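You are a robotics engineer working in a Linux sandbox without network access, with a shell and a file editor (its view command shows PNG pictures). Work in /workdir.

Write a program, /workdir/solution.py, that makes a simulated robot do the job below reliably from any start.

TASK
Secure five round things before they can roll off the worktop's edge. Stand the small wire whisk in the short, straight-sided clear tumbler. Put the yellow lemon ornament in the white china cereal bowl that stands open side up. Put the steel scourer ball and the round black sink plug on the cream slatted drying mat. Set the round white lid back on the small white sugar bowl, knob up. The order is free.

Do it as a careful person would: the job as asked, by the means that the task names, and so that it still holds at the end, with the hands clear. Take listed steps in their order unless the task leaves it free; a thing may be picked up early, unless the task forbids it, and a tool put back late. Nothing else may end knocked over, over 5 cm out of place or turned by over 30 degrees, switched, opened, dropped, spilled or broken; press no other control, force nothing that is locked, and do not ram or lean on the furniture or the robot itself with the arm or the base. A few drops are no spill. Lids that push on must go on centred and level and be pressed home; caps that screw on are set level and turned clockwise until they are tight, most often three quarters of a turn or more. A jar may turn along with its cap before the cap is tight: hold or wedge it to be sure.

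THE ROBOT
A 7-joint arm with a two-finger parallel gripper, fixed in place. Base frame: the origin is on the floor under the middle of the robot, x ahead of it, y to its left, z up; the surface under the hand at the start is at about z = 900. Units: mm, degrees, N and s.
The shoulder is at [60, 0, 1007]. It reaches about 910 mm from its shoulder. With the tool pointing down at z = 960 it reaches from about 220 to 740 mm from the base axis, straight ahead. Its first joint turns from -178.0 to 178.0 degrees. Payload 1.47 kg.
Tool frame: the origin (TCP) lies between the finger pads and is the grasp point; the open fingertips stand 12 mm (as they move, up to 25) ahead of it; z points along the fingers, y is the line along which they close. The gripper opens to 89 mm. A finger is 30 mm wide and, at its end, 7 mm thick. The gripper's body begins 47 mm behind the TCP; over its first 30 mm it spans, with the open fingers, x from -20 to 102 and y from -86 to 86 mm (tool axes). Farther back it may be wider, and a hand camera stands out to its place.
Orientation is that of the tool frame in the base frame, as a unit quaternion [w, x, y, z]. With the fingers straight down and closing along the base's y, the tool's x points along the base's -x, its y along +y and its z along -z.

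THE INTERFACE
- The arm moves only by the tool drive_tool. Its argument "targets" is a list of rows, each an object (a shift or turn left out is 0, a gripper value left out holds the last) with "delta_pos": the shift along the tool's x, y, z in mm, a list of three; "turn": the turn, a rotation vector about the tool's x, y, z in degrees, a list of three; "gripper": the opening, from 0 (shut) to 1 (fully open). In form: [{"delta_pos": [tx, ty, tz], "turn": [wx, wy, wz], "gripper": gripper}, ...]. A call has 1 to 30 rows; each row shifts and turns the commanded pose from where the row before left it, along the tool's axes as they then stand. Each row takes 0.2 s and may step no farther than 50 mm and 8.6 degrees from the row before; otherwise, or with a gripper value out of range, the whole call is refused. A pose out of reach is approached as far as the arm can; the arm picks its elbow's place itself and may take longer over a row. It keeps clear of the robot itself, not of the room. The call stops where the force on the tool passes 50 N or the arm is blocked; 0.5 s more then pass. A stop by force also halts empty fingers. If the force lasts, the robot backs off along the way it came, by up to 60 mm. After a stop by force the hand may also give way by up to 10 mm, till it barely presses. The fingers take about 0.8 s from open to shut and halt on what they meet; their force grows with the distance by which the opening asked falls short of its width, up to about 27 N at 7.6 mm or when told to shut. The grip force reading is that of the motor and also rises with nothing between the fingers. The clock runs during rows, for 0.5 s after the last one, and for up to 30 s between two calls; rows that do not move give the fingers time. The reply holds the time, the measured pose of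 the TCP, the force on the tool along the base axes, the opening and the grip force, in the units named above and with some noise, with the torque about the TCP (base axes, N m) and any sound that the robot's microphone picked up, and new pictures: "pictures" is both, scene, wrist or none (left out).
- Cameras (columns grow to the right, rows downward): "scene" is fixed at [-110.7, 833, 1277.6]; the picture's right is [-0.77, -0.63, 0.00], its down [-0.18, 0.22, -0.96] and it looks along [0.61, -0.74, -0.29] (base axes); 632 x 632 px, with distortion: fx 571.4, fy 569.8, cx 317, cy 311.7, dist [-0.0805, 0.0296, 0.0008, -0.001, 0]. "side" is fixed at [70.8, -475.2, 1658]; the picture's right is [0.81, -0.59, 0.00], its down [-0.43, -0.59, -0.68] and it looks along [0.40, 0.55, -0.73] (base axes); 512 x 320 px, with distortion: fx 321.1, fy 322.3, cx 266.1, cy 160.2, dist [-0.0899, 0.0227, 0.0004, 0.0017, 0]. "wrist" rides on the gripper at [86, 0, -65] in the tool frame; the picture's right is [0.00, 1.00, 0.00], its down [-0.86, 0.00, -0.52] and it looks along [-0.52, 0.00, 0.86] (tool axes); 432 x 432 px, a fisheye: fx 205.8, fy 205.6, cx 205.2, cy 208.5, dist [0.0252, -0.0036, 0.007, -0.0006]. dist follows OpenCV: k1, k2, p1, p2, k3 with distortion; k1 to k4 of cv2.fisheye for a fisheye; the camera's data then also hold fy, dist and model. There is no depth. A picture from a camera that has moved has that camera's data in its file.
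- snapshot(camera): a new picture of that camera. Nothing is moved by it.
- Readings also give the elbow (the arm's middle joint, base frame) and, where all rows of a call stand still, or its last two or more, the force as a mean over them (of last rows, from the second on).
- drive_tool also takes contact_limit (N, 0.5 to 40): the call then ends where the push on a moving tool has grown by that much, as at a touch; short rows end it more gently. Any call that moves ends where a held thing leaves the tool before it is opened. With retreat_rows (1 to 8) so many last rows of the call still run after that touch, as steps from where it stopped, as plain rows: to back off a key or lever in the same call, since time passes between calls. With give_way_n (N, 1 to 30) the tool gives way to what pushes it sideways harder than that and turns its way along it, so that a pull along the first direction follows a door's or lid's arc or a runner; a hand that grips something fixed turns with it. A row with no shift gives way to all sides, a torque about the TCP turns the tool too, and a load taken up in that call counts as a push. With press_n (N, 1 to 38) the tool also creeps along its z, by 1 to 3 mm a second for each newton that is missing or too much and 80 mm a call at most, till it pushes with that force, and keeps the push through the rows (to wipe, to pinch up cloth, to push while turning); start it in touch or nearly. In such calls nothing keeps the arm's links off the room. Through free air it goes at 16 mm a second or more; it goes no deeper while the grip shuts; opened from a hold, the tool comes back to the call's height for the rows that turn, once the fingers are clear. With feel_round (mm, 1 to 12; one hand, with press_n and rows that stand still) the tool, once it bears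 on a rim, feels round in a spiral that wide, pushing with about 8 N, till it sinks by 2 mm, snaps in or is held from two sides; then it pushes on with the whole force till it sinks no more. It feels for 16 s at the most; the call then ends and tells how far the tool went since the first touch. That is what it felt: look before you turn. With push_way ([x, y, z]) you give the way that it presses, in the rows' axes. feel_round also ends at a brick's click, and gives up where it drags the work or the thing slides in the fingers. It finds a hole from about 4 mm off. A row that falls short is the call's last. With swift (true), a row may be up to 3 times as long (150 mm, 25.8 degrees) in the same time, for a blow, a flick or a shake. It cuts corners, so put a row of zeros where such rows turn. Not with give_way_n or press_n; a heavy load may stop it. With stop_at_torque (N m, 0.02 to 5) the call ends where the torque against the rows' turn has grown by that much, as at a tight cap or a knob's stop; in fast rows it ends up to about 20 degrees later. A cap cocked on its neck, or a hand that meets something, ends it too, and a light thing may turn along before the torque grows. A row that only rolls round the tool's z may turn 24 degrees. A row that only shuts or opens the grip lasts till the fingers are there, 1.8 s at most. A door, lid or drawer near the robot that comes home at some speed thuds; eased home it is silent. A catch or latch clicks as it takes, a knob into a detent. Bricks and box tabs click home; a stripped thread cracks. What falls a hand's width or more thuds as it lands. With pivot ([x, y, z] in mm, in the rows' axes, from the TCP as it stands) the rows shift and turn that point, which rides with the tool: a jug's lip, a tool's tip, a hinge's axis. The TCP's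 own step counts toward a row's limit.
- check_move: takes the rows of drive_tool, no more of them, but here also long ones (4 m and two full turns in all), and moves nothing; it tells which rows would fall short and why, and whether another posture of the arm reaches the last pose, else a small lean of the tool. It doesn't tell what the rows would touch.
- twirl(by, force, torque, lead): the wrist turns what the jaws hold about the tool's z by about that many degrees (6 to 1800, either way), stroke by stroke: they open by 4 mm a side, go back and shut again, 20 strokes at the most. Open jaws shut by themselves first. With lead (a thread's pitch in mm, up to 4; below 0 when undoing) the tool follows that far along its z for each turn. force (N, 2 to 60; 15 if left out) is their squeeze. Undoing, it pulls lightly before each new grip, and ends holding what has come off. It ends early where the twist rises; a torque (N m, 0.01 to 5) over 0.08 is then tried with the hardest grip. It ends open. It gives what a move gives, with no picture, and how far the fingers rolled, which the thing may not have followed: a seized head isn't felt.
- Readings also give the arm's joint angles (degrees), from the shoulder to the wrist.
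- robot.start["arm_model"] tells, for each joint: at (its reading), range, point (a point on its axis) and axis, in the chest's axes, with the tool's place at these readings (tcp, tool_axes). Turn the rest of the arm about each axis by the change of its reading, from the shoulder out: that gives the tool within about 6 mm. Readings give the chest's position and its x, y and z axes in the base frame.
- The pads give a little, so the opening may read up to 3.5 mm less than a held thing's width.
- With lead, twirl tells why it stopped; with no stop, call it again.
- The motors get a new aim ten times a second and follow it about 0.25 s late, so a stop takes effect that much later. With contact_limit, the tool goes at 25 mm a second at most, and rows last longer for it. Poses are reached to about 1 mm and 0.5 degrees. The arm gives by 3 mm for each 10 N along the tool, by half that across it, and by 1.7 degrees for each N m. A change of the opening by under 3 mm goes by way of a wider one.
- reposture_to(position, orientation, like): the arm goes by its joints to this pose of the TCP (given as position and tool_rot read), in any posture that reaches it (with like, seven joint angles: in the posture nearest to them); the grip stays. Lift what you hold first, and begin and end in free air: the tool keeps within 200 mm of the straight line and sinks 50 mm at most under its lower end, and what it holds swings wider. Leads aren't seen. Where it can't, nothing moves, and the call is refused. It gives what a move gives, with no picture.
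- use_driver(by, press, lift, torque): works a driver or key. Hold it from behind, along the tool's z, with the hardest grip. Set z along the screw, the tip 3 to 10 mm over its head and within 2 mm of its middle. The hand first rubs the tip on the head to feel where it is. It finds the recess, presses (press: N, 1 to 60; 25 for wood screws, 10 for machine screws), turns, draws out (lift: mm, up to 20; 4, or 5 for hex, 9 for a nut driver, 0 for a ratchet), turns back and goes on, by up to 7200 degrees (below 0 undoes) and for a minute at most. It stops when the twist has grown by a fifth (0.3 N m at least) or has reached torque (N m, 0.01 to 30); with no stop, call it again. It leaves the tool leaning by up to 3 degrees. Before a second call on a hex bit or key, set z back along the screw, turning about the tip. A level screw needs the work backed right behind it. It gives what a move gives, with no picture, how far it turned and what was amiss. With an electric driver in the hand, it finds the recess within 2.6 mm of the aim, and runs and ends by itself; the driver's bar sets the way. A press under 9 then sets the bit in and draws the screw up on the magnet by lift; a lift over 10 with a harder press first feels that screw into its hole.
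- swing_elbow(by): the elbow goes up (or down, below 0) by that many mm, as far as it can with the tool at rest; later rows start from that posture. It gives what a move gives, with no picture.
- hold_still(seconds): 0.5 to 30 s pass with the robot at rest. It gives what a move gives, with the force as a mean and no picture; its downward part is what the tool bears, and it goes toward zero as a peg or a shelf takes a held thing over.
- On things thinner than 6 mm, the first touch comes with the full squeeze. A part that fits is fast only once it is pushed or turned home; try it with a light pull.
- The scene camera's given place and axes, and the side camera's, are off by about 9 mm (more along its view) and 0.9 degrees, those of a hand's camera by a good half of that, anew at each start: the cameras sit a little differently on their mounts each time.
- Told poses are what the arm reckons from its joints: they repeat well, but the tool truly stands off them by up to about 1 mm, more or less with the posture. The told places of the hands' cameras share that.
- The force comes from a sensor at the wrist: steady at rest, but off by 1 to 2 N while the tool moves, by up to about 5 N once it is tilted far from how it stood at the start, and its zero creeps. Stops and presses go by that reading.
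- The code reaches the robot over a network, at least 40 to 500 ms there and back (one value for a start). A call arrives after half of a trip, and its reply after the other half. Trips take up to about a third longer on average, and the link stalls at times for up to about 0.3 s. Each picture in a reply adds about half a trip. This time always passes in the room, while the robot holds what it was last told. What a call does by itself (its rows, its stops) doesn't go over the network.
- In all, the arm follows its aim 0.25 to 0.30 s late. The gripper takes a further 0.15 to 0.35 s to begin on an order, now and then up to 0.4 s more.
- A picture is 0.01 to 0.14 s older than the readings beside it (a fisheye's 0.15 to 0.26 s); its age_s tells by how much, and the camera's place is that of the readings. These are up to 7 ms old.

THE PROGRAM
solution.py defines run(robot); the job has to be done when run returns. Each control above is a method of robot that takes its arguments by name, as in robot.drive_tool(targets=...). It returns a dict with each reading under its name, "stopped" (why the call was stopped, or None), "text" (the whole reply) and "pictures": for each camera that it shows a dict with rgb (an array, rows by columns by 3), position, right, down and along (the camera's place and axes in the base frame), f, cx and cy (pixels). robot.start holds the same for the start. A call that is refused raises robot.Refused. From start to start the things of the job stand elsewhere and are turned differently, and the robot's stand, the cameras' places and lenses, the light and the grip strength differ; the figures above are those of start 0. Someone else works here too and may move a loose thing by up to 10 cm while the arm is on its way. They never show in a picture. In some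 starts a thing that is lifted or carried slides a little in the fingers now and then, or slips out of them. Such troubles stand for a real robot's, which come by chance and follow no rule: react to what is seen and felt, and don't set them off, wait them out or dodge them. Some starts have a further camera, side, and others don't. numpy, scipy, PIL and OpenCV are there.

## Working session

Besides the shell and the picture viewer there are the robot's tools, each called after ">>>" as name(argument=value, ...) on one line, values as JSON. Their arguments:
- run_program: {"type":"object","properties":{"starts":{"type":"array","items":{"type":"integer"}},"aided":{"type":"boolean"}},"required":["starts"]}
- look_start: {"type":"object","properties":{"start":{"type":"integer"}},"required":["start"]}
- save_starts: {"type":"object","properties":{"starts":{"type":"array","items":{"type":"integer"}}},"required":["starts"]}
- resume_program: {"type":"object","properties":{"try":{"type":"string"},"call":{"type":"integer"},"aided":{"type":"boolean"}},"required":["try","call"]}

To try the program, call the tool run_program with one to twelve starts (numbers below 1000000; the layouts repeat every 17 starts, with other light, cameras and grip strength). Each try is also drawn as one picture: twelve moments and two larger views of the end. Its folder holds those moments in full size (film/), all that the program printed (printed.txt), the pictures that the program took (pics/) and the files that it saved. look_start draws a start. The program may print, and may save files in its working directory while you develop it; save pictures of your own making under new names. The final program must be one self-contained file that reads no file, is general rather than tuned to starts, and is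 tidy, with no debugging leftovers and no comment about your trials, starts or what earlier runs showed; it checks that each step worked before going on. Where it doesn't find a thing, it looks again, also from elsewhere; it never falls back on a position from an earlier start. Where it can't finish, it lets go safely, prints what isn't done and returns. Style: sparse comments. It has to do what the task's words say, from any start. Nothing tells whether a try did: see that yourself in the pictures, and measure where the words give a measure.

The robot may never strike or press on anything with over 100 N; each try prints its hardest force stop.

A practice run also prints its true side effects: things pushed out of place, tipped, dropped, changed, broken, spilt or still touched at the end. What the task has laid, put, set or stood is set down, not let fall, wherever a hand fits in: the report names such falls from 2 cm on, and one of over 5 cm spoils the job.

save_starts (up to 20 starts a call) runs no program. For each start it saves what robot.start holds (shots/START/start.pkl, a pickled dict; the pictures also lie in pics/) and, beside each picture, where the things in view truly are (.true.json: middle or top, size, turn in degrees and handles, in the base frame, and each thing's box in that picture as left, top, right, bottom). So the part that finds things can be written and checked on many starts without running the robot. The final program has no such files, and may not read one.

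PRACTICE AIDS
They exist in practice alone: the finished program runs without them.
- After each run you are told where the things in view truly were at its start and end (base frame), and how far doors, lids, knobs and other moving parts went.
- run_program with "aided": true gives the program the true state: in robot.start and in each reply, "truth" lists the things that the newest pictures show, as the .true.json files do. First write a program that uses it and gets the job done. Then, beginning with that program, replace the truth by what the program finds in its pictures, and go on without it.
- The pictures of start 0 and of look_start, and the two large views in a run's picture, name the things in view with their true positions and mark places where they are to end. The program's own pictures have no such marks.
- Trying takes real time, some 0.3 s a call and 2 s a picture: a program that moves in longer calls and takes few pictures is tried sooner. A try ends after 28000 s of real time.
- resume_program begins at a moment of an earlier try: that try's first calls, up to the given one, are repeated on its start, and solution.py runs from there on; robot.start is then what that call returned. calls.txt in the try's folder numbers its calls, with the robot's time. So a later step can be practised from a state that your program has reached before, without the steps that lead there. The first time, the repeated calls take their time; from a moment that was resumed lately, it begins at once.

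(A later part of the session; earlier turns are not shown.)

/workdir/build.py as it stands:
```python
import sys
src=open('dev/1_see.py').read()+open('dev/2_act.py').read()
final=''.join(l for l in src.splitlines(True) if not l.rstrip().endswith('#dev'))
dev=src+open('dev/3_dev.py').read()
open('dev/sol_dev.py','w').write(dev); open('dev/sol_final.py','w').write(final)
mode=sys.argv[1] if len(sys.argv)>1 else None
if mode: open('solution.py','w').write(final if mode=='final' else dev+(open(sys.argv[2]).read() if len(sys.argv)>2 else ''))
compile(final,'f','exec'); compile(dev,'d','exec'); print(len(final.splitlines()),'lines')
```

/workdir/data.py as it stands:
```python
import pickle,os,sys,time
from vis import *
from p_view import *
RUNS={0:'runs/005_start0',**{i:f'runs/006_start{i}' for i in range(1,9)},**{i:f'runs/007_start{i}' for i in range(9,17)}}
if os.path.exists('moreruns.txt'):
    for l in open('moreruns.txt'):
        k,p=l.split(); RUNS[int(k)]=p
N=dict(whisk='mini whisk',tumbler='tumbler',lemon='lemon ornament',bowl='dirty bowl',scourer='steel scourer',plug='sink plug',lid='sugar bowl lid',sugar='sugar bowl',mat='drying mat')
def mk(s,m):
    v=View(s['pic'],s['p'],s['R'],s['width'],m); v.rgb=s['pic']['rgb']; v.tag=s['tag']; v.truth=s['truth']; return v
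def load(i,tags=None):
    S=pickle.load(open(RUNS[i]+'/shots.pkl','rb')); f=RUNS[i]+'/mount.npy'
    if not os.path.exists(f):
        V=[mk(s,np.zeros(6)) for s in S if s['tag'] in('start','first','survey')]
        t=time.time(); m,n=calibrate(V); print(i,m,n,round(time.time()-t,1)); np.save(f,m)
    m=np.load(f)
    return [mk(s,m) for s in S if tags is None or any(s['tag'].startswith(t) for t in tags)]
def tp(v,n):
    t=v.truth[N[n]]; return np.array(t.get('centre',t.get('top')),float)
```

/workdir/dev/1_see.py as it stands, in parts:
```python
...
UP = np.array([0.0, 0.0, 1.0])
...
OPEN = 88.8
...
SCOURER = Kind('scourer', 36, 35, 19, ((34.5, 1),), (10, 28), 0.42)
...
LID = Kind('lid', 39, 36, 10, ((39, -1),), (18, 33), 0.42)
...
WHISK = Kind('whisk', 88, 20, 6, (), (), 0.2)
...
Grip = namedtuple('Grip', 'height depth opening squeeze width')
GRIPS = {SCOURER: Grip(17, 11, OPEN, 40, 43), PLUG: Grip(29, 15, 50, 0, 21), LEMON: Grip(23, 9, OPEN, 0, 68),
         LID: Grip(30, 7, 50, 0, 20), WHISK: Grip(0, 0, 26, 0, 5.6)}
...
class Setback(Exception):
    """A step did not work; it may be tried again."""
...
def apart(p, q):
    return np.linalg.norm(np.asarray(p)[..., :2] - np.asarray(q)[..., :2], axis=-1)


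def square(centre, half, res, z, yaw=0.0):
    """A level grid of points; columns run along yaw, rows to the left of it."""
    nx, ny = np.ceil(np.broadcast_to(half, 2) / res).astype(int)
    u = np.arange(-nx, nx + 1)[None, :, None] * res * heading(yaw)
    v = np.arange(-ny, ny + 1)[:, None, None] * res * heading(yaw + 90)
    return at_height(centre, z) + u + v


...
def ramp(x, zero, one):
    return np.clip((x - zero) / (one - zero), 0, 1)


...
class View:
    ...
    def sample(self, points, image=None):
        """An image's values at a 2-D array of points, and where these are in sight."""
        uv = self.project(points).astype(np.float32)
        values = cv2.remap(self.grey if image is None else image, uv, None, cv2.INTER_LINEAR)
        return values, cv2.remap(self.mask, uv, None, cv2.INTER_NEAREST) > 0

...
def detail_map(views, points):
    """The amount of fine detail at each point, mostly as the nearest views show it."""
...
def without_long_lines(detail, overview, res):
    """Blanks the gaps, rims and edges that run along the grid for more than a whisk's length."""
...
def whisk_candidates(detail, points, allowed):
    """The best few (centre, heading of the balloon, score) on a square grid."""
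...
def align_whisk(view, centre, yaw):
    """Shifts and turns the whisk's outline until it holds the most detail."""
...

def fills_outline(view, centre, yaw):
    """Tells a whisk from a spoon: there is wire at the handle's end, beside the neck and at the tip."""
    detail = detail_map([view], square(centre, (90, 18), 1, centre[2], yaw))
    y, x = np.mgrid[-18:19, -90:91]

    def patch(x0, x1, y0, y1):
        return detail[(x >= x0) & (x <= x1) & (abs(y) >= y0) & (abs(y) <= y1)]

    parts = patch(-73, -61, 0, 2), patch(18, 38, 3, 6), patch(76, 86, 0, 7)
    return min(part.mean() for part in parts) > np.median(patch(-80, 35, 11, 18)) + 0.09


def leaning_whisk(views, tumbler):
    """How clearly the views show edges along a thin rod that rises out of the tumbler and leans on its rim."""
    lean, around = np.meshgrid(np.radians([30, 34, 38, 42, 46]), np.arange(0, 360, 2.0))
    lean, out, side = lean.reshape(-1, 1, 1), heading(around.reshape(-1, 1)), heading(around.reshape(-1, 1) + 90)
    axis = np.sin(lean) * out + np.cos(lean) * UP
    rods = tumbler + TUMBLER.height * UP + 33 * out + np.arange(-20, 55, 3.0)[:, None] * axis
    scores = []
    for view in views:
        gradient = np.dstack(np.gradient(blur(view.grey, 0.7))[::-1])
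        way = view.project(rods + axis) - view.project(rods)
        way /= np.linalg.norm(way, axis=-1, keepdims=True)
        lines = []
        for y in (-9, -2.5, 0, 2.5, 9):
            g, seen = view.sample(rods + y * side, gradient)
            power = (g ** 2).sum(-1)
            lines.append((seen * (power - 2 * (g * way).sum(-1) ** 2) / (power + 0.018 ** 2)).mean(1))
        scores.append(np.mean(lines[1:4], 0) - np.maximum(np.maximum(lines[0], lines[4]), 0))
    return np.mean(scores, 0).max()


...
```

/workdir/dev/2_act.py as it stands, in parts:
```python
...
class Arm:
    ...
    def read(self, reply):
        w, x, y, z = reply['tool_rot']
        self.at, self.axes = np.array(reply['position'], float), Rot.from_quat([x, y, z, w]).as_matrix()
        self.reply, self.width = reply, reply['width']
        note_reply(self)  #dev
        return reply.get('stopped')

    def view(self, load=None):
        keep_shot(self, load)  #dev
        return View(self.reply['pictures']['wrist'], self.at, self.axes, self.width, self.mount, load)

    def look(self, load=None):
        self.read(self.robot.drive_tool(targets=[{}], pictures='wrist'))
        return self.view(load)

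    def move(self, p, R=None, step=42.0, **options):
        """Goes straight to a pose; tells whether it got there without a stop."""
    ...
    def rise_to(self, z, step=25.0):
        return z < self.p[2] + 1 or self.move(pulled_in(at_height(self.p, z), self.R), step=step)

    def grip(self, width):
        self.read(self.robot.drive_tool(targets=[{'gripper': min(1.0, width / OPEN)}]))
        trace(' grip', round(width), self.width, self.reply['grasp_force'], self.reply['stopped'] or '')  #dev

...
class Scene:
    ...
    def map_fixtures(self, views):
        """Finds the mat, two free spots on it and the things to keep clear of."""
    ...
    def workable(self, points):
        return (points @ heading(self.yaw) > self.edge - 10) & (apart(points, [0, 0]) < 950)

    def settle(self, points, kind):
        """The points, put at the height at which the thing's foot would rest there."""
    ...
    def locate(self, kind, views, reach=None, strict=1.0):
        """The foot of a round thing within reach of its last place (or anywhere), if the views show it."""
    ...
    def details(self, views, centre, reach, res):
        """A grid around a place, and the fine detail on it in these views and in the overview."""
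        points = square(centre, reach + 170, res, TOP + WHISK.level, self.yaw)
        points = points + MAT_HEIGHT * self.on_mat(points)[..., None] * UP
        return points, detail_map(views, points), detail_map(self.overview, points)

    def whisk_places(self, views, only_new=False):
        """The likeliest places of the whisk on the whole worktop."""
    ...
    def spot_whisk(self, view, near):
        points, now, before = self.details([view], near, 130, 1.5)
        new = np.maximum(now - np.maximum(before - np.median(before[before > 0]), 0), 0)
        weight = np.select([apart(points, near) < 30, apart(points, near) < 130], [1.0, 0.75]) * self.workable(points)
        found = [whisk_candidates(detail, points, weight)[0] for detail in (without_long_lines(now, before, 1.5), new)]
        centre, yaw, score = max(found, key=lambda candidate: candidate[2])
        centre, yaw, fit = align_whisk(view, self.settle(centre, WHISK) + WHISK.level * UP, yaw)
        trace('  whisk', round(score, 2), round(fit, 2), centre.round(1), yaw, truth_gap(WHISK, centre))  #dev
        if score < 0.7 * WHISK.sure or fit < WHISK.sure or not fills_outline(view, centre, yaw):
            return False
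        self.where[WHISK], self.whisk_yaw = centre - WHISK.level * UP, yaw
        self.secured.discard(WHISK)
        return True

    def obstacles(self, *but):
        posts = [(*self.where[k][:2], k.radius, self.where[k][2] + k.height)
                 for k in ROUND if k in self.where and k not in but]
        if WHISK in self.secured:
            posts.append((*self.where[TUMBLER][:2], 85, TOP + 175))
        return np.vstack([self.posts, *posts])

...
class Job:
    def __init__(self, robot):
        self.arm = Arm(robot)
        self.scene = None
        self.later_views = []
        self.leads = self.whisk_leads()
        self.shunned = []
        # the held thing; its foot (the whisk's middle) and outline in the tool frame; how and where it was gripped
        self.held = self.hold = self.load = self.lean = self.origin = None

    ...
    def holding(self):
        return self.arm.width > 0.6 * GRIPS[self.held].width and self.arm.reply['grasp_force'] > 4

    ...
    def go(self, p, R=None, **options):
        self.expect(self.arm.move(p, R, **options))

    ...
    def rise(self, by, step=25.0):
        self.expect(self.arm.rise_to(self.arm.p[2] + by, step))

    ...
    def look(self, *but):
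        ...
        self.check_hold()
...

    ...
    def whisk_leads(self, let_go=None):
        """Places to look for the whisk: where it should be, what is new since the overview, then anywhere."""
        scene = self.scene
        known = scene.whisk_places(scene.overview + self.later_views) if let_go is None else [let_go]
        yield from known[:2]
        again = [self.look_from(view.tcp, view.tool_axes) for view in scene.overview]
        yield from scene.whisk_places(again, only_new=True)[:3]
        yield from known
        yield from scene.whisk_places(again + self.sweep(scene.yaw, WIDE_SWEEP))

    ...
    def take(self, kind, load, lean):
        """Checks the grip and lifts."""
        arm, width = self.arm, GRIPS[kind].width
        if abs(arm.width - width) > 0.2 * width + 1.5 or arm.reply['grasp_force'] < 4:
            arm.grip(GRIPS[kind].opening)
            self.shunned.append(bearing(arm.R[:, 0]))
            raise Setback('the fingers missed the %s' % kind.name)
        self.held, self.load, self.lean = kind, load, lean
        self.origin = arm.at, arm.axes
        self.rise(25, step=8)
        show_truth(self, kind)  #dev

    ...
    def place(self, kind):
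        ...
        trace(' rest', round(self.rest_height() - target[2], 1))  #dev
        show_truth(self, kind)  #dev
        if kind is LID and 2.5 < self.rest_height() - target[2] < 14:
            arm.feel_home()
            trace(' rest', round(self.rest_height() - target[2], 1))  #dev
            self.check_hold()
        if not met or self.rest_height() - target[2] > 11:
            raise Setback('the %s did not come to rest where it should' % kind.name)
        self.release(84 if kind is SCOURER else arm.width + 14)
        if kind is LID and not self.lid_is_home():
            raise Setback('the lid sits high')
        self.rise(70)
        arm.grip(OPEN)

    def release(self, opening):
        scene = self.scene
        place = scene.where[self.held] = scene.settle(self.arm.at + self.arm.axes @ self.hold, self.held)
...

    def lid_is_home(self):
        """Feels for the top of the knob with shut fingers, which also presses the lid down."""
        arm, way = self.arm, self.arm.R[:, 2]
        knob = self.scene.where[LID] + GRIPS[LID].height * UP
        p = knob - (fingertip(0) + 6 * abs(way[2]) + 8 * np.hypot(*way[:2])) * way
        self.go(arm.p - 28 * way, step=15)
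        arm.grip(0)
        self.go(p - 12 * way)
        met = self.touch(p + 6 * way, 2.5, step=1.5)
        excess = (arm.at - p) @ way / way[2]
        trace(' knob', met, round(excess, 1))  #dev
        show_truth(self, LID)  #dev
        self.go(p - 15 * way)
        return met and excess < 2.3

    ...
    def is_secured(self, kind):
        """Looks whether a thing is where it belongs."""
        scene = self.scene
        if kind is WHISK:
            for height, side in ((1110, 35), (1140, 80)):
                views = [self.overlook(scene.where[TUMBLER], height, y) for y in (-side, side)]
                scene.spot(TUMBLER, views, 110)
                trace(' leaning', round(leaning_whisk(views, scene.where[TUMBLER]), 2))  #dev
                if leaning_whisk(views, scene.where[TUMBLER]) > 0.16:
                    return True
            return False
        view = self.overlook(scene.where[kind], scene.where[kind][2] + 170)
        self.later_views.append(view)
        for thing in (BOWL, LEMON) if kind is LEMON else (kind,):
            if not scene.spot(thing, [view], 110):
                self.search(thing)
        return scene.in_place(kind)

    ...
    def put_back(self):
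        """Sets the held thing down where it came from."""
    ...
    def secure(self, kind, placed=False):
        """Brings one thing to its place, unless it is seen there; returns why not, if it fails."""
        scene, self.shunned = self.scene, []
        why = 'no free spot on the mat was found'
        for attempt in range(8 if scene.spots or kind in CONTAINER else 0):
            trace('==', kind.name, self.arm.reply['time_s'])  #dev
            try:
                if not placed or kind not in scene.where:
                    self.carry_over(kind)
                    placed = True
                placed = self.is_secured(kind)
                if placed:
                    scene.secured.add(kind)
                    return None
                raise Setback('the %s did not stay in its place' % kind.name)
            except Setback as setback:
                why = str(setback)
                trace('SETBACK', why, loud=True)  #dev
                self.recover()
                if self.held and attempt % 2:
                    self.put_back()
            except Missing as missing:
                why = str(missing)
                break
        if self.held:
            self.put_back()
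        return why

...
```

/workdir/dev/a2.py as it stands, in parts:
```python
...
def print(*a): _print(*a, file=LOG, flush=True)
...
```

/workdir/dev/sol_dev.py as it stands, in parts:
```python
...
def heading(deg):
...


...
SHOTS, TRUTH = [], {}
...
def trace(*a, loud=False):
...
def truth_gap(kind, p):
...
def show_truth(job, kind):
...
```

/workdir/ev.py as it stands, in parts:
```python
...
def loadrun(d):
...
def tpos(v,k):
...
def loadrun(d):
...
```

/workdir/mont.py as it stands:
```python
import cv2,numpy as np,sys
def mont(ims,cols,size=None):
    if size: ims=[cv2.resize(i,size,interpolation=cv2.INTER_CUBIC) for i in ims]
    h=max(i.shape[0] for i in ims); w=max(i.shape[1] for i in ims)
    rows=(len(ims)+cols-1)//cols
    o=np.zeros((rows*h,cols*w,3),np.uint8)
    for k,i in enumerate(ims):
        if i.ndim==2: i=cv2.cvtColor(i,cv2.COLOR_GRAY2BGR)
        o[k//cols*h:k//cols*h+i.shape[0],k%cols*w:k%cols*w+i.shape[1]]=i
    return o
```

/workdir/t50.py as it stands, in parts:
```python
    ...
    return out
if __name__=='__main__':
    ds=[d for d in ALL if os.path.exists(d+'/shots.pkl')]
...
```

```bash
cd /workdir && python - <<'E'
import re
p='dev/2_act.py'; s=open(p).read()
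s=s.replace("""and self.arm.reply['grasp_force'] > 4""","""and self.arm.reply['grasp_force'] > 3""")
s=s.replace("""or arm.reply['grasp_force'] < 4:""","""or arm.reply['grasp_force'] < 3:""")
s=s.replace("""        self.release(84 if kind is SCOURER else arm.width + 14)
        if kind is LID and not self.lid_is_home():
            raise Setback('the lid sits high')
        self.rise(70)
        arm.grip(OPEN)
""","""        self.release(84 if kind is SCOURER else arm.width + 14)
        if kind is SCOURER:
            self.shed_scourer()
        if kind is LID and not self.lid_is_home():
            raise Setback('the lid sits high')
        self.rise(70)
        arm.grip(OPEN)
""")
s=s.replace("""    def lid_is_home(self):""","""    def shed_scourer(self):
        \"\"\"Its wire can catch on a finger, so the hand sees that it has stayed before going any higher.\"\"\"
        arm, place = self.arm, self.scene.where[SCOURER]
        self.rise(33, step=12)
        seen = self.scene.locate(SCOURER, [self.look(SCOURER)], 30, strict=0.6)
        trace(' shed', None if seen is None else (seen - place).round(1))  #dev
        if seen is None or apart(seen, place) > 20:
            arm.grip(0)
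            for turn in (20, -40, 20):
                self.go(arm.p, Rot.from_euler('z', turn, degrees=True).as_matrix() @ arm.R)
            show_truth(self, SCOURER)  #dev

    def lid_is_home(self):""")
open(p,'w').write(s)
p='dev/1_see.py'; s=open(p).read()
s=s.replace("SCOURER: Grip(17, 11, OPEN, 40, 43)","SCOURER: Grip(17, 11, OPEN, 50, 52)")
open(p,'w').write(s)
E
cat > dev/tail_shed.py <<'E'

def run(robot):
    job = Job(robot); arm = job.arm
    def shot(tag):
        arm.look(); print(tag, arm.at, arm.width, TRUTH['steel scourer']['centre'])
    arm.grip(84); arm.rise_to(arm.p[2] + 33, 12); shot('up')
    arm.grip(0); shot('shut')
    for turn in (20, -40, 20):
        arm.move(arm.p, Rot.from_euler('z', turn, degrees=True).as_matrix() @ arm.R); shot(turn)
    arm.rise_to(arm.p[2] + 70); shot('end')
E
python build.py dev dev/tail_shed.py; wc -l t50.log
```

```text
1269 lines
24 t50.log
```

>>> resume_program(try="016_start71", call=35, aided=true)

```text
start 71: the program ran to its end; ended at 109 s after 13 calls; force stops 0; side effects: none; picture: runs/021_start71/film.png
truly, at the start (base frame, mm): mini whisk middle [484.0, -191.0, 908.0], turned -132.0 degrees; tumbler middle [506.0, -435.0, 946.0], turned -36.0 degrees; lemon ornament middle [380.0, -264.0, 923.0], turned -172.0 degrees; dirty bowl top [400.0, -598.0, 908.0], turned 47.0 degrees; steel scourer middle [203.0, -315.0, 917.0], turned -168.0 degrees; drying mat top [665.0, -170.0, 914.0], turned -135.0 degrees; sink plug middle [295.0, -394.0, 916.0], turned -114.0 degrees; sugar bowl lid middle [206.0, -508.0, 918.0], turned 3.0 degrees; sugar bowl middle [49.0, -653.0, 932.0], turned -29.0 degrees; cereal bowl middle [400.0, -598.0, 934.0], turned 47.0 degrees
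truly, at the end (base frame, mm): mini whisk middle [471.0, -200.0, 908.0], turned 36.0 degrees; tumbler middle [506.0, -435.0, 946.0], turned -36.0 degrees; lemon ornament middle [380.0, -264.0, 923.0], turned -172.0 degrees; dirty bowl top [400.0, -598.0, 908.0], turned 47.0 degrees; steel scourer middle [509.0, -191.0, 928.0]; drying mat top [665.0, -170.0, 914.0], turned -135.0 degrees; sink plug middle [295.0, -394.0, 916.0], turned -114.0 degrees; sugar bowl lid middle [206.0, -508.0, 918.0], turned 3.0 degrees; sugar bowl middle [49.0, -653.0, 932.0], turned -29.0 degrees; tulip glass middle [697.0, -87.0, 980.0], turned -135.0 degrees; mat slat middle [647.0, -119.0, 908.0], turned to 0.0 degrees (shut 0.0, open 178.0); stone drying mat middle [686.0, -157.0, 908.0], turned -135.0 degrees; mat slat middle [609.0, -80.0, 907.0], turned to 1.6 degrees (shut 0.0, open 178.0); chopping board middle [695.0, -320.0, 977.0], turned -135.0 degrees; mat slat middle [725.0, -196.0, 908.0], turned to -0.1 degrees (shut 0.0, open 178.0); bowl middle [728.0, -284.0, 949.0], turned -135.0 degrees
truly, parts that move: mat slat turns from 0 (shut) to 178 (open) degrees: 0.1 at the start, 0 to 0.1 on the way, 0 at the end; mat slat turns from 0 (shut) to 178 (open) degrees: 1.6 at the start, 1.6 to 1.6 on the way, 1.6 at the end; mat slat turns from 0 (shut) to 178 (open) degrees: -0.1 at the start, -0.1 to -0.1 on the way, -0.1 at the end; mat slat turns from 0 (shut) to 178 (open) degrees: 1.6 at the start, 1.6 to 1.6 on the way, 1.6 at the end
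up [ 592.6 -178.7  979.8] 83.6 [510.0, -172.0, 957.0]
shut [ 592.8 -179.2  980.7] 0.0 [509.0, -191.0, 928.0]
20 [ 592.7 -179.3  980.7] 0.0 [509.0, -191.0, 928.0]
-40 [ 592.5 -179.3  980.5] 0.0 [509.0, -191.0, 928.0]
20 [ 593.4 -179.5  980.7] 0.0 [509.0, -191.0, 928.0]
end [ 592.8 -179.1 1049.9] 0.0 [509.0, -191.0, 928.0]
```

```bash
cd /workdir && for i in $(seq 57); do pgrep -f t50.py >/dev/null || break; sleep 10; done; wc -l t50.log; tail -1 t50.log
```

```text
37 t50.log
400
```

```bash
cd /workdir && for k in 1; do for i in $(seq 57); do pgrep -f t50.py >/dev/null || break; sleep 10; done; done; wc -l t50.log; tail -1 t50.log
```

```text
46 t50.log
1170
```

```bash
cd /workdir && for k in 1; do for i in $(seq 57); do pgrep -f t50.py >/dev/null || break; sleep 10; done; done; wc -l t50.log; tail -1 t50.log
```

```text
59 t50.log
1709
```

```bash
cd /workdir && for k in 1; do for i in $(seq 57); do pgrep -f t50.py >/dev/null || break; sleep 10; done; done; wc -l t50.log; tail -1 t50.log
```

```text
71 t50.log
2102
```

```bash
cd /workdir; for i in $(seq 40); do pgrep -f t50.py >/dev/null || break; sleep 10; done; wc -l t50.log; tail -1 t50.log; cat > t51.py <<'E'
from ev import *
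R=pickle.load(open('t50.pkl','rb'))
for r in R:
    r['true']=r['err']<14
    r['near']=14<=r['err']<110
    r['pass']=r['s']>=0.14 and r['f']>=0.2 and r['fill']
T=[r for r in R if r['true']]; F=[r for r in R if r['err']>=110]
if __name__=='__main__':
    print(len(R),len(T),len(F),'pass T',sum(r['pass'] for r in T),'pass F',sum(r['pass'] for r in F), 'pass near',sum(r['pass'] for r in R if r['near']))
    P=[r for r in F if r['pass']]
    print('modes',[sum(r['mode']==m for r in P) for m in (0,1)])
    ims=[]
    for r in P[::max(1,len(P)//48)][:48]:
        im=cv2.resize(np.ascontiguousarray(r['rgb'][...,::-1]),None,fx=1.2,fy=1.2); cv2.putText(im,'%d %.2f %.2f'%(r['mode'],r['s'],r['f']),(2,10),0,0.35,(0,0,255),1); ims.append(im)
    cv2.imwrite('v/a.png',mont(ims,4))
E
python t51.py
```

```text
75 t50.log
2210
2210 564 1370 pass T 474 pass F 314 pass near 39
modes [144, 170]
```

View /workdir/v/a.png

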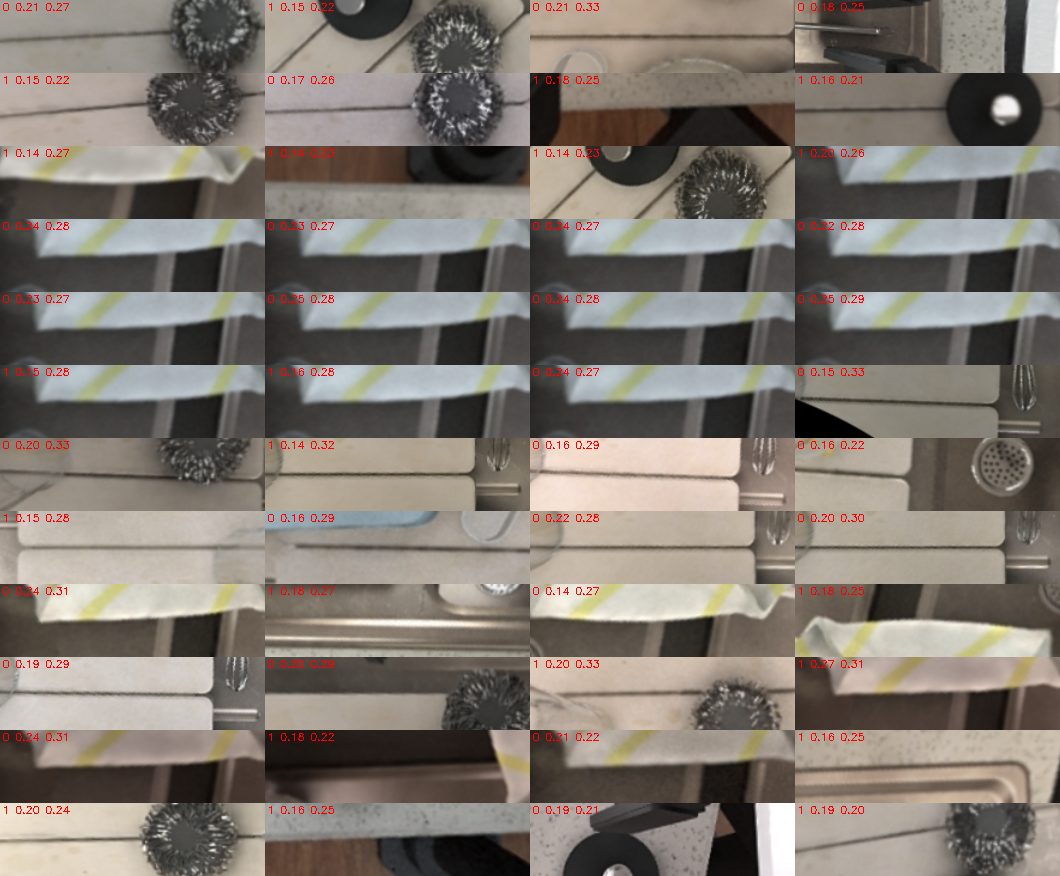

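```bash
cd /workdir && cat > t52.py <<'E'
from t51 import *
seen=set(); U=[]
for r in T:
    key=(r['d'],tuple((r['ce'][:2]/25).round()),round(r['yaw']/90))
    if key not in seen and 'whisk' in r['tag']: seen.add(key); U.append(r)
print(len(U))
U.sort(key=lambda r:r['f'])
ims=[]
for r in U[:24]+U[24::max(1,(len(U)-24)//24)][:24]:
    im=cv2.resize(np.ascontiguousarray(r['rgb'][...,::-1]),None,fx=1.5,fy=1.5,interpolation=cv2.INTER_CUBIC); cv2.putText(im,'%s %d %.2f %.2f %d'%(r['d'][5:].replace('start',''),r['mode'],r['s'],r['f'],r['fill']),(2,10),0,0.35,(0,0,255),1); ims.append(im)
cv2.imwrite('v/a.png',mont(ims,4)); print(U[0]['t'])
E
python t52.py
```

```text
83
{'name': 'mini whisk', 'centre': [481.0, 214.0, 908.0], 'size': [19.0, 176.0, 19.0], 'yaw': -87.0, 'tilt': 3, 'foot_top_z': [894.0, 922.0]}
```

View /workdir/v/a.png

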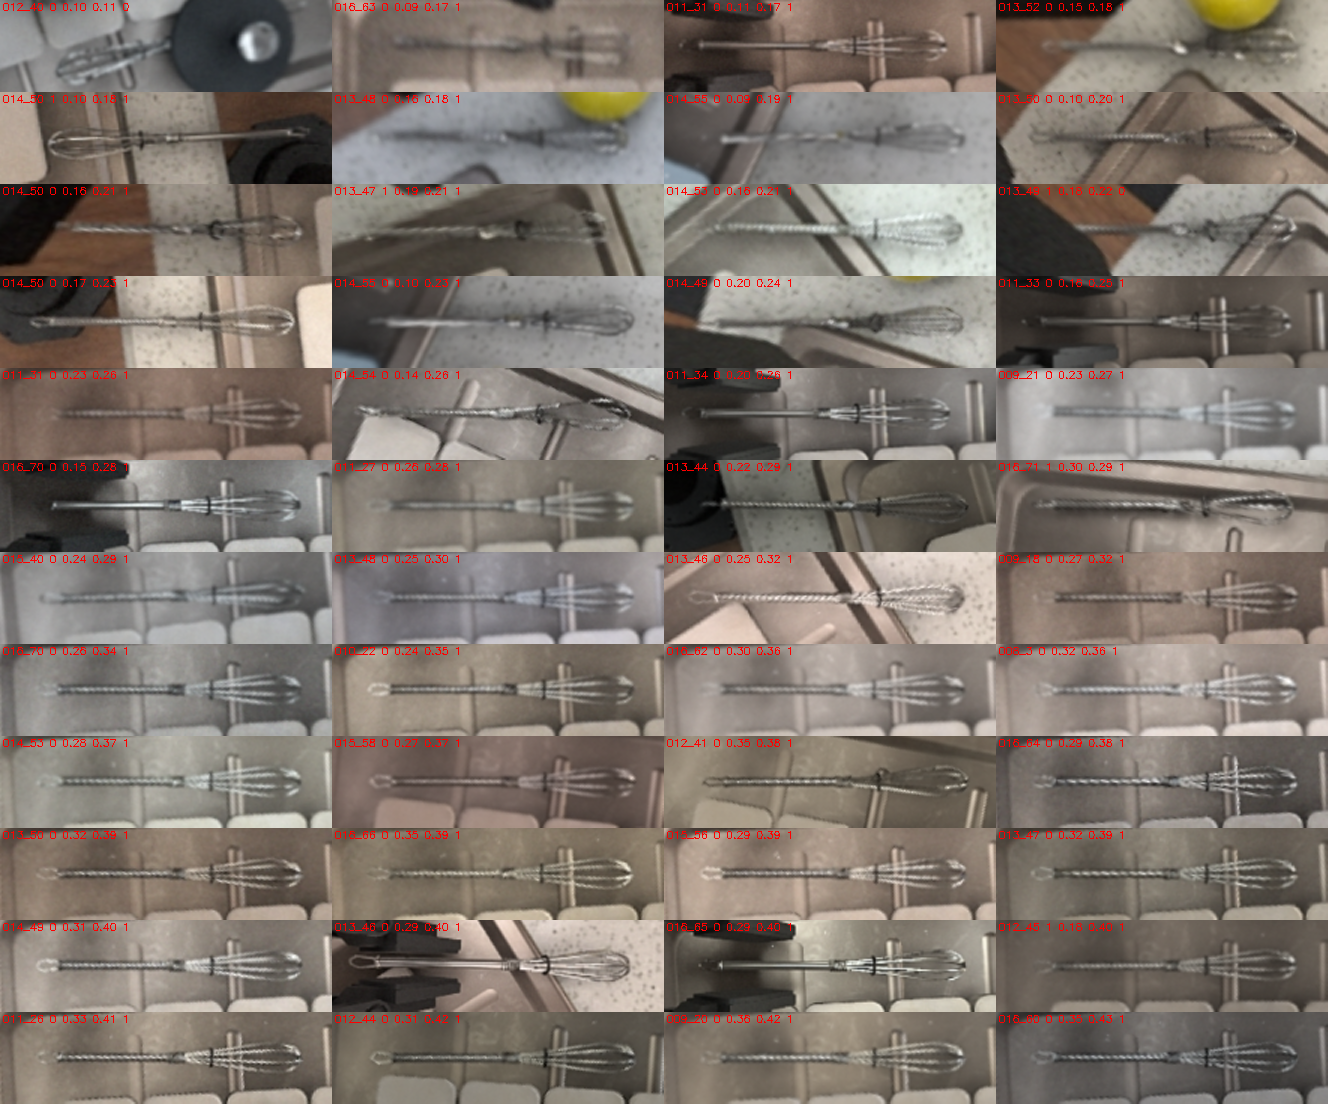

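```bash
cd /workdir && cat > t53.py <<'E'
from t51 import *
y,x=np.mgrid[-30:31,-110:111]
def feats(r):
    d,g=r['det'],r['grey']
    def P(x0,x1,y0,y1,im=d): return im[(x>=x0)&(x<=x1)&(y>=y0)&(y<=y1)]
    def both(x0,x1,y0,y1,f=np.mean): return f(P(x0,x1,y0,y1)),f(P(x0,x1,-y1,-y0))
    bg=np.median(np.r_[P(-80,35,11,18),P(-80,35,-18,-11)])
    o={}
    o['flank']=min(both(52,78,6,10,np.median))-bg
    o['flankq']=min(both(52,78,5,10,np.median))-np.median(np.r_[P(45,85,15,26),P(45,85,-26,-15)])
    o['flankq2']=min(both(52,78,5,10,np.median))-max(both(45,85,15,26,np.median))
    o['neck']=min(both(18,38,2,6,np.median))-bg
    o['handle']=np.percentile(d[28:33,35:110].mean(0),25)-bg
    o['step']=-np.median(np.abs(g[44:50,30:200].mean(0)-g[11:17,30:200].mean(0)))
    o['step2']=-abs(np.median((g[44:50,30:200].mean(0)-g[11:17,30:200].mean(0))))
    o['thin']=min(both(52,78,6,10,np.median))-max(both(-70,-10,6,10,np.median))
    o['s']=r['s']; o['f']=r['f']
    return o
TT=[r for r in T if r['s']>=0.14 and r['f']>=0.2 and r['fill'] and r['width']>60]
FF=[r for r in F if r['pass']]
A=[feats(r) for r in TT]; B=[feats(r) for r in FF]
if __name__=='__main__':
  print(len(A),len(B))
  for k in A[0]:
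    a=np.array([o[k] for o in A]); b=np.array([o[k] for o in B])
    print(k.ljust(8),np.percentile(a,[0,1,3,10,50]).round(2),'|',np.percentile(b,[50,75,90,97,100]).round(2),'F left at 2%:',(b>np.percentile(a,2)).sum())
E
python t53.py
```

```text
351 314
flank    [0.05 0.12 0.18 0.27 0.47] | [0.23 0.39 0.56 0.6  0.69] F left at 2%: 247
flankq   [-0.1   0.12  0.16  0.25  0.43] | [0.15 0.23 0.32 0.43 0.57] F left at 2%: 165
flankq2  [-0.2  -0.04  0.01  0.08  0.19] | [0.02 0.07 0.2  0.3  0.56] F left at 2%: 209
neck     [0.1  0.18 0.26 0.3  0.47] | [0.29 0.37 0.55 0.65 0.73] F left at 2%: 229
handle   [0.17 0.19 0.25 0.34 0.54] | [0.48 0.57 0.63 0.69 0.77] F left at 2%: 306
step     [-0.59 -0.47 -0.34 -0.3  -0.15] | [-0.32 -0.04 -0.03 -0.02 -0.01] F left at 2%: 160
step2    [-0.59 -0.47 -0.33 -0.16 -0.1 ] | [-0.19 -0.02 -0.01 -0.   -0.  ] F left at 2%: 167
thin     [-0.11 -0.02  0.03  0.17  0.4 ] | [0.18 0.32 0.53 0.58 0.68] F left at 2%: 281
s        [0.14 0.14 0.14 0.16 0.25] | [0.18 0.23 0.25 0.29 0.33] F left at 2%: 303
f        [0.21 0.21 0.23 0.26 0.37] | [0.28 0.29 0.31 0.33 0.38] F left at 2%: 272
```

```bash
cd /workdir && cat > t54.py <<'E'
from t51 import *
y,x=np.mgrid[-30:31,-110:111]
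tr={}
def near_round(r):
    if r['d'] not in tr: tr[r['d']]=[s['truth'] for s in pickle.load(open(r['d']+'/shots.pkl','rb'))]
    t=tr[r['d']][r['i']]; rod=r['ce']+np.arange(-80,81,20)[:,None]*heading(r['yaw'])
    return min([apart(rod,t[NAMES[k]]['centre']).min()-k.radius for k in (SCOURER,PLUG,LEMON,LID) if NAMES[k] in t]+[99])
for r in R: r['gap']=near_round(r)
pickle.dump(R,open('t50.pkl','wb'))
E
python t54.py; cat > t55.py <<'E'
from t51 import *
y,x=np.mgrid[-30:31,-110:111]
def feats(r,k=9,c=0.04):
    g=r['grey']
    e=np.abs(g-ndimage.median_filter(g,(k,1))); e=e/(e+c)
    def P(x0,x1,y0,y1): return e[(x>=x0)&(x<=x1)&(y>=y0)&(y<=y1)]
    def both(x0,x1,y0,y1,f=np.mean): return f(P(x0,x1,y0,y1)),f(P(x0,x1,-y1,-y0))
    o={}
    fl=min(both(48,80,3,10)); out=np.median(np.r_[P(40,90,14,24),P(40,90,-24,-14)]); hs=np.median(np.r_[P(-75,0,6,14),P(-75,0,-14,-6)])
    o['fl']=fl
    o['fl-out']=fl-out
    o['fl-hs']=fl-hs
    o['fl-max']=fl-max(out,hs)
    cols=lambda x0,x1,y0,y1: e[30+y0:31+y1,110+x0:111+x1].max(0)
    fl2=np.median(np.minimum(cols(48,80,4,11),cols(48,80,-11,-4)))
    o['fl2']=fl2; o['fl2-max']=fl2-max(out,hs)
    o['neck']=np.median(np.minimum(cols(20,45,2,7),cols(20,45,-7,-2)))-max(out,hs)
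    o['handle']=np.percentile(cols(-75,0,-3,3),20)-hs
    o['all']=min(o['fl2-max'],o['neck'],o['handle'])
    return o
TT=[r for r in T if r['s']>=0.14 and r['f']>=0.2 and r['width']>60]
FF=[r for r in F if r['s']>=0.14 and r['f']>=0.2 and r['gap']>0]
if __name__=='__main__':
 print(len(TT),len(FF))
 for kk in (7,11):
  A=[feats(r,kk) for r in TT]; B=[feats(r,kk) for r in FF]
  for k in A[0]:
    a=np.array([o[k] for o in A]); b=np.array([o[k] for o in B])
    print(kk,k.ljust(8),np.percentile(a,[0,1,3,10,50]).round(2),'|',np.percentile(b,[50,75,90,97,100]).round(2),'F left at 1,3,10%:',[int((b>np.percentile(a,q)).sum()) for q in (1,3,10)])
E
python t55.py
```

```text
357 263
7 fl       [0.24 0.28 0.31 0.37 0.53] | [0.11 0.18 0.27 0.41 0.49] F left at 1,3,10%: [23, 18, 10]
7 fl-out   [0.24 0.27 0.3  0.34 0.5 ] | [0.1  0.14 0.24 0.32 0.39] F left at 1,3,10%: [17, 11, 5]
7 fl-hs    [0.24 0.26 0.31 0.35 0.52] | [0.1  0.13 0.26 0.39 0.49] F left at 1,3,10%: [25, 15, 12]
7 fl-max   [0.24 0.26 0.3  0.34 0.49] | [0.09 0.12 0.24 0.3  0.39] F left at 1,3,10%: [18, 9, 5]
7 fl2      [0.52 0.61 0.64 0.72 0.85] | [0.25 0.37 0.7  0.76 0.86] F left at 1,3,10%: [46, 44, 18]
7 fl2-max  [0.52 0.6  0.62 0.68 0.8 ] | [0.22 0.3  0.64 0.69 0.8 ] F left at 1,3,10%: [44, 36, 12]
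7 neck     [0.22 0.36 0.46 0.57 0.73] | [0.24 0.41 0.6  0.72 0.75] F left at 1,3,10%: [70, 54, 32]
7 handle   [0.46 0.53 0.61 0.73 0.84] | [0.43 0.69 0.86 0.89 0.92] F left at 1,3,10%: [97, 70, 64]
7 all      [0.22 0.36 0.45 0.57 0.72] | [0.15 0.21 0.37 0.5  0.61] F left at 1,3,10%: [28, 17, 2]
11 fl       [0.3  0.37 0.42 0.48 0.62] | [0.16 0.27 0.41 0.54 0.6 ] F left at 1,3,10%: [37, 25, 15]
11 fl-out   [0.18 0.23 0.29 0.35 0.49] | [0.11 0.18 0.31 0.41 0.48] F left at 1,3,10%: [49, 31, 23]
11 fl-hs    [0.15 0.25 0.3  0.4  0.53] | [0.15 0.18 0.32 0.49 0.58] F left at 1,3,10%: [40, 29, 15]
11 fl-max   [0.15 0.21 0.28 0.33 0.48] | [0.1  0.13 0.27 0.36 0.43] F left at 1,3,10%: [38, 26, 13]
11 fl2      [0.61 0.65 0.71 0.77 0.87] | [0.34 0.69 0.8  0.86 0.87] F left at 1,3,10%: [71, 63, 48]
11 fl2-max  [0.5  0.53 0.56 0.62 0.73] | [0.27 0.51 0.64 0.72 0.76] F left at 1,3,10%: [59, 49, 29]
11 neck     [0.25 0.37 0.49 0.55 0.68] | [0.34 0.46 0.62 0.67 0.72] F left at 1,3,10%: [108, 59, 37]
11 handle   [0.4  0.58 0.63 0.67 0.8 ] | [0.5  0.72 0.86 0.88 0.95] F left at 1,3,10%: [101, 80, 70]
11 all      [0.25 0.37 0.49 0.55 0.66] | [0.22 0.31 0.5  0.58 0.64] F left at 1,3,10%: [47, 32, 17]
```

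```bash
cd /workdir && cat > t56.py <<'E'
from t55 import *
def q(r):
    g=r['grey']; e=np.abs(g-ndimage.median_filter(g,(7,1))); e=e/(e+0.04)
    def patch(x0,x1,y0,y1): return [e[(x>=x0)&(x<=x1)&(s*y>=y0)&(s*y<=y1)].mean() for s in (-1,1)]
    wire=min(patch(48,80,3,10)+patch(20,45,1,5)+patch(-72,-40,0,3)+patch(-40,-5,0,3))
    bare=np.mean(patch(-75,0,7,15)+patch(40,90,14,22))
    return wire,bare
A=np.array([q(r) for r in TT]); B=np.array([q(r) for r in FF])
for name,f in dict(w=lambda v:v[:,0],d=lambda v:v[:,0]-v[:,1],h=lambda v:v[:,0]-.5*v[:,1]).items():
    a,b=f(A),f(B); print(name,np.percentile(a,[0,1,3,10,50]).round(2),'|',np.percentile(b,[50,75,90,97,100]).round(2),[int((b>np.percentile(a,q)).sum()) for q in (0,1,3,10)])
a,b=A[:,0]-.5*A[:,1],B[:,0]-.5*B[:,1]
ims=[]
for v,S,idx in ((b,FF,np.argsort(-b)[:16]),(a,TT,np.argsort(a)[:16])):
  for i in idx:
    r=S[i]; im=cv2.resize(np.ascontiguousarray(r['rgb'][...,::-1]),None,fx=1.3,fy=1.3,interpolation=cv2.INTER_CUBIC); cv2.putText(im,'%s %.2f %.2f q%.2f'%(r['d'][5:].replace('start',''),r['s'],r['f'],v[i]),(2,10),0,0.35,(0,0,255),1); ims.append(im)
cv2.imwrite('v/a.png',mont(ims,4))
E
python t56.py
```

```text
w [0.01 0.07 0.13 0.24 0.45] | [0.03 0.11 0.18 0.21 0.33] [144, 91, 53, 5]
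d [-0.13 -0.02  0.04  0.12  0.34] | [-0.05 -0.    0.06  0.11  0.19] [244, 89, 34, 5]
h [-0.06  0.04  0.08  0.18  0.4 ] | [-0.02  0.05  0.11  0.16  0.26] [242, 78, 40, 6]
```

View /workdir/v/a.png

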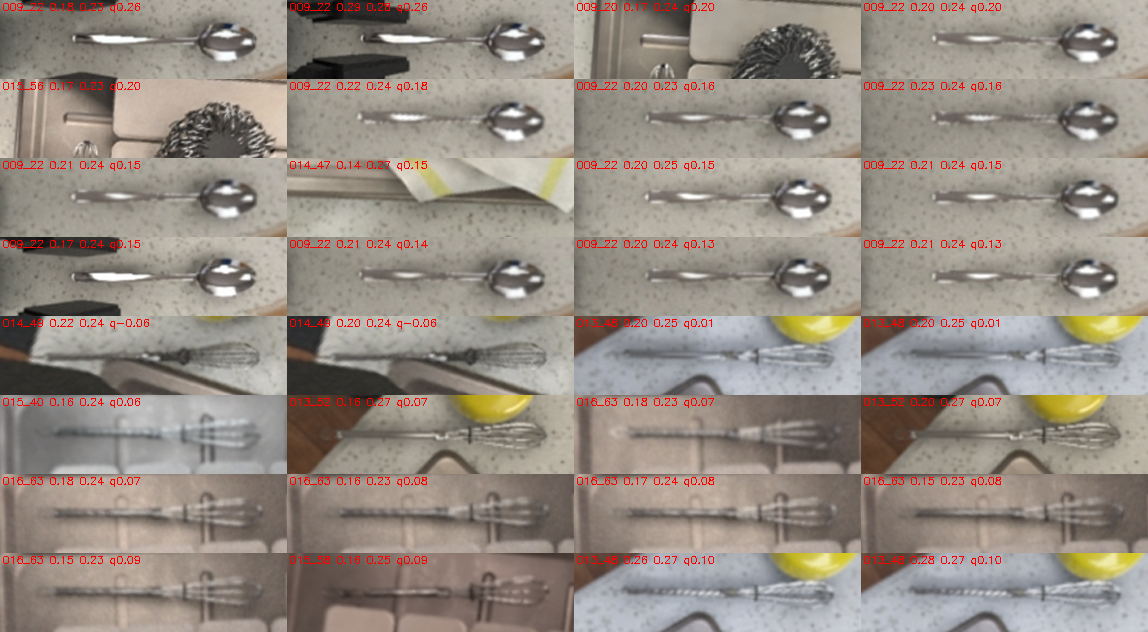

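```bash
cd /workdir && cat > t57.py <<'E'
from t55 import *
def q(r):
    g=r['grey']; e=np.abs(g-ndimage.median_filter(g,(7,1))); e=e/(e+0.04)
    def patch(x0,x1,y0,y1): return [e[(x>=x0)&(x<=x1)&(s*y>=y0)&(s*y<=y1)].mean() for s in (-1,1)]
    return min(patch(48,80,3,10)), np.mean(patch(40,90,15,24)), min(patch(40,90,15,24)), max(patch(40,90,15,24))
TT=[r for r in TT if r['fill']]; FF=[r for r in F if r['pass']]
A=np.array([q(r) for r in TT]); B=np.array([q(r) for r in FF]); gap=np.array([r['gap'] for r in FF])
print('true gaps',np.sort([r['gap'] for r in TT])[:20].round())
for name,f in dict(w=lambda v:v[:,0],d=lambda v:v[:,0]-v[:,1],h=lambda v:v[:,0]-v[:,2],m=lambda v:v[:,0]-v[:,3]).items():
    a,b=f(A),f(B); print(name,np.percentile(a,[0,1,3,10,50]).round(2),[(int((b>np.percentile(a,q)).sum()),int((b[gap>0]>np.percentile(a,q)).sum()),int((b[gap>10]>np.percentile(a,q)).sum())) for q in (0,1,3,10)])
a,b=A[:,0]-A[:,2],(B[:,0]-B[:,2])*(gap>0)
ims=[]
for v,S,idx in ((b,FF,np.argsort(-b)[:16]),(a,TT,np.argsort(a)[:8])):
  for i in idx:
    r=S[i]; im=cv2.resize(np.ascontiguousarray(r['rgb'][...,::-1]),None,fx=1.3,fy=1.3,interpolation=cv2.INTER_CUBIC); cv2.putText(im,'%s %.2f %.2f q%.2f g%d'%(r['d'][5:].replace('start',''),r['s'],r['f'],v[i],r['gap']),(2,10),0,0.35,(0,0,255),1); ims.append(im)
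cv2.imwrite('v/a.png',mont(ims,4))
E
python t57.py
```

```text
true gaps [-5. -3. -2. -2.  6.  8.  8.  9.  9. 10. 10. 10. 10. 10. 10. 12. 12. 12. 12. 13.]
w [0.24 0.28 0.31 0.37 0.54] [(97, 23, 21), (65, 12, 10), (48, 9, 7), (30, 3, 2)]
d [0.14 0.16 0.22 0.26 0.42] [(23, 14, 14), (19, 12, 12), (3, 2, 2), (0, 0, 0)]
h [0.15 0.21 0.23 0.29 0.44] [(46, 21, 20), (28, 8, 8), (21, 5, 5), (9, 1, 1)]
m [0.05 0.14 0.16 0.22 0.39] [(49, 34, 33), (10, 9, 9), (5, 5, 5), (2, 2, 2)]
```

View /workdir/v/a.png

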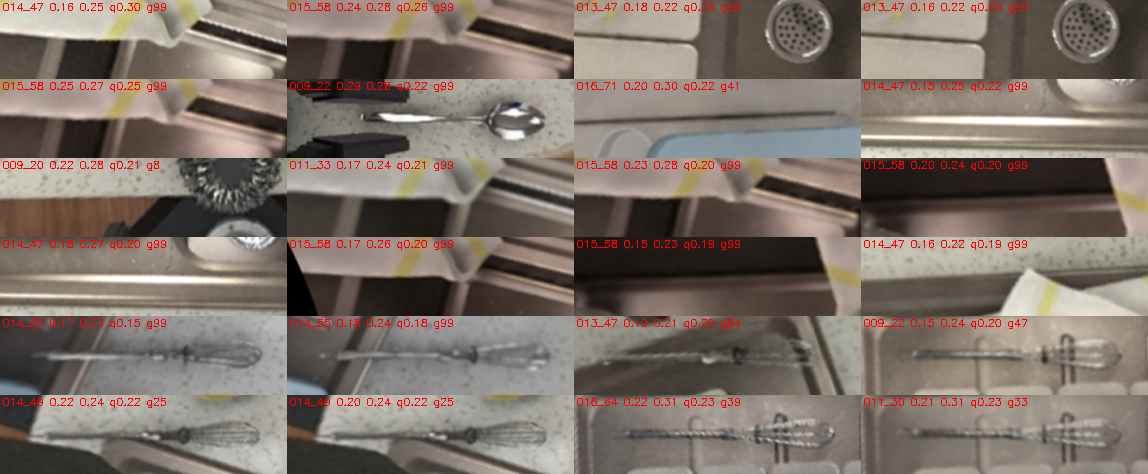

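```bash
cd /workdir && cp -r dev dev_bak2 && python - <<'E'
p='dev/1_see.py'; s=open(p).read()
old=s[s.index('def fills_outline'):s.index('def leaning_whisk')]
new='''def looks_like_whisk(view, centre, yaw):
    """Tells a whisk from a spoon or a seam: it fills the outline, and thin wires run on both sides of the balloon."""
    points = square(centre, (90, 27), 1, centre[2], yaw)
    y, x = np.mgrid[-27:28, -90:91]
    detail, grey = detail_map([view], points), view.sample(points)[0]
    thin = np.abs(grey - ndimage.median_filter(grey, (7, 1)))
    thin /= thin + 0.04

    def patch(x0, x1, y0, y1):
        return (x >= x0) & (x <= x1) & (abs(y) >= y0) & (abs(y) <= y1)

    filled = min(detail[part].mean() for part in (patch(-73, -61, 0, 2), patch(18, 38, 3, 6), patch(76, 86, 0, 7)))
    wires = min(thin[patch(48, 80, 3, 10) & side].mean() for side in (y < 0, y > 0))
    trace('   like', round(filled - np.median(detail[patch(-80, 35, 11, 18)]), 2), round(wires - thin[patch(40, 90, 15, 24)].mean(), 2))  #dev
    return filled > np.median(detail[patch(-80, 35, 11, 18)]) + 0.09 and wires > thin[patch(40, 90, 15, 24)].mean() + 0.2


'''
s=s.replace(old,new); open(p,'w').write(s)

p='dev/2_act.py'; s=open(p).read()
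old=s[s.index("        found = [whisk_candidates(detail, points, weight)[0]"):s.index("    def obstacles")]
new='''        found = [candidate for detail in (without_long_lines(now, before, 1.5), new)
                 for candidate in whisk_candidates(detail, points, weight) if candidate[2] > 0.7 * WHISK.sure]
        for centre, yaw, score in sorted(found, key=lambda candidate: -candidate[2]):
            centre, yaw, fit = align_whisk(view, self.settle(centre, WHISK) + WHISK.level * UP, yaw)
            trace('  whisk', round(score, 2), round(fit, 2), centre.round(1), yaw, truth_gap(WHISK, centre))  #dev
            if fit > WHISK.sure and looks_like_whisk(view, centre, yaw):
                self.where[WHISK], self.whisk_yaw = centre - WHISK.level * UP, yaw
                self.secured.discard(WHISK)
                return True
        return False

'''
s=s.replace(old,new).replace("for centre, yaw, score in sorted","for centre, yaw, score in sorted")
s=s.replace("        self.later_views = []\n","").replace("        self.later_views.append(view)\n","")
s=s.replace("scene.whisk_places(scene.overview + self.later_views)","scene.whisk_places(scene.overview)")
s=s.replace("""                if self.held and attempt % 2:
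                    self.put_back()
""","""                if self.held and attempt % 2:
                    self.put_back()
                elif not self.held and attempt % 3 == 2:
                    scene.where.pop(kind, None)
""")
open(p,'w').write(s)
E
python build.py dev; cat > t58.py <<'E'
from ev import *
from multiprocessing import Pool
cv2.setNumThreads(1)
def work(d):
    V=loadrun(d); ov=[v for v in V if 'survey' in v.tag]
    sc=Scene(ov); sc.map_fixtures(ov); c=tpos(ov[-1],WHISK)
    centre=(sc.edge+250)*heading(sc.yaw); points,now,before=sc.details(ov,centre,760,2.0)
    w=(1-0.6*ramp(points@heading(sc.yaw)-sc.edge,320,420))*sc.workable(points)*(apart(points,centre)<760)
    f=whisk_candidates(without_long_lines(now,before,2.0),points,w)
    return d[5:],[(round(s,2),int(apart(p,c))) for p,_,s in f[:3]]
if __name__=='__main__':
    ds=sorted(glob.glob('runs/016*'))+['runs/015_start58','runs/015_start56','runs/009_start22','runs/009_start21']
    with Pool(2) as p:
        for r in p.imap(work,ds): print(*r,flush=True)
E
OMP_NUM_THREADS=1 timeout 570 python t58.py
```

```text
1274 lines
016_start60 [(0.21, 11), (0.1, 438), (0.1, 571)]
016_start61 [(0.21, 2), (0.12, 439), (0.1, 381)]
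016_start62 [(0.13, 342), (0.11, 2), (0.1, 296)]
016_start63 [(0.08, 590), (0.08, 188), (0.08, 788)]
016_start64 [(0.16, 13), (0.1, 114), (0.09, 561)]
016_start65 [(0.21, 0), (0.15, 340), (0.13, 422)]
016_start66 [(0.17, 3), (0.12, 913), (0.1, 117)]
016_start67 [(0.2, 2), (0.11, 353), (0.11, 842)]
016_start68 [(0.23, 3), (0.1, 317), (0.09, 191)]
016_start69 [(0.18, 17), (0.14, 554), (0.1, 779)]
016_start70 [(0.12, 2), (0.09, 514), (0.08, 877)]
016_start71 [(0.2, 11), (0.09, 790), (0.08, 161)]
015_start58 [(0.17, 9), (0.13, 426), (0.11, 913)]
015_start56 [(0.22, 1), (0.1, 456), (0.09, 403)]
009_start22 [(0.18, 9), (0.1, 299), (0.1, 403)]
009_start21 [(0.11, 398), (0.09, 3), (0.07, 513)]
```

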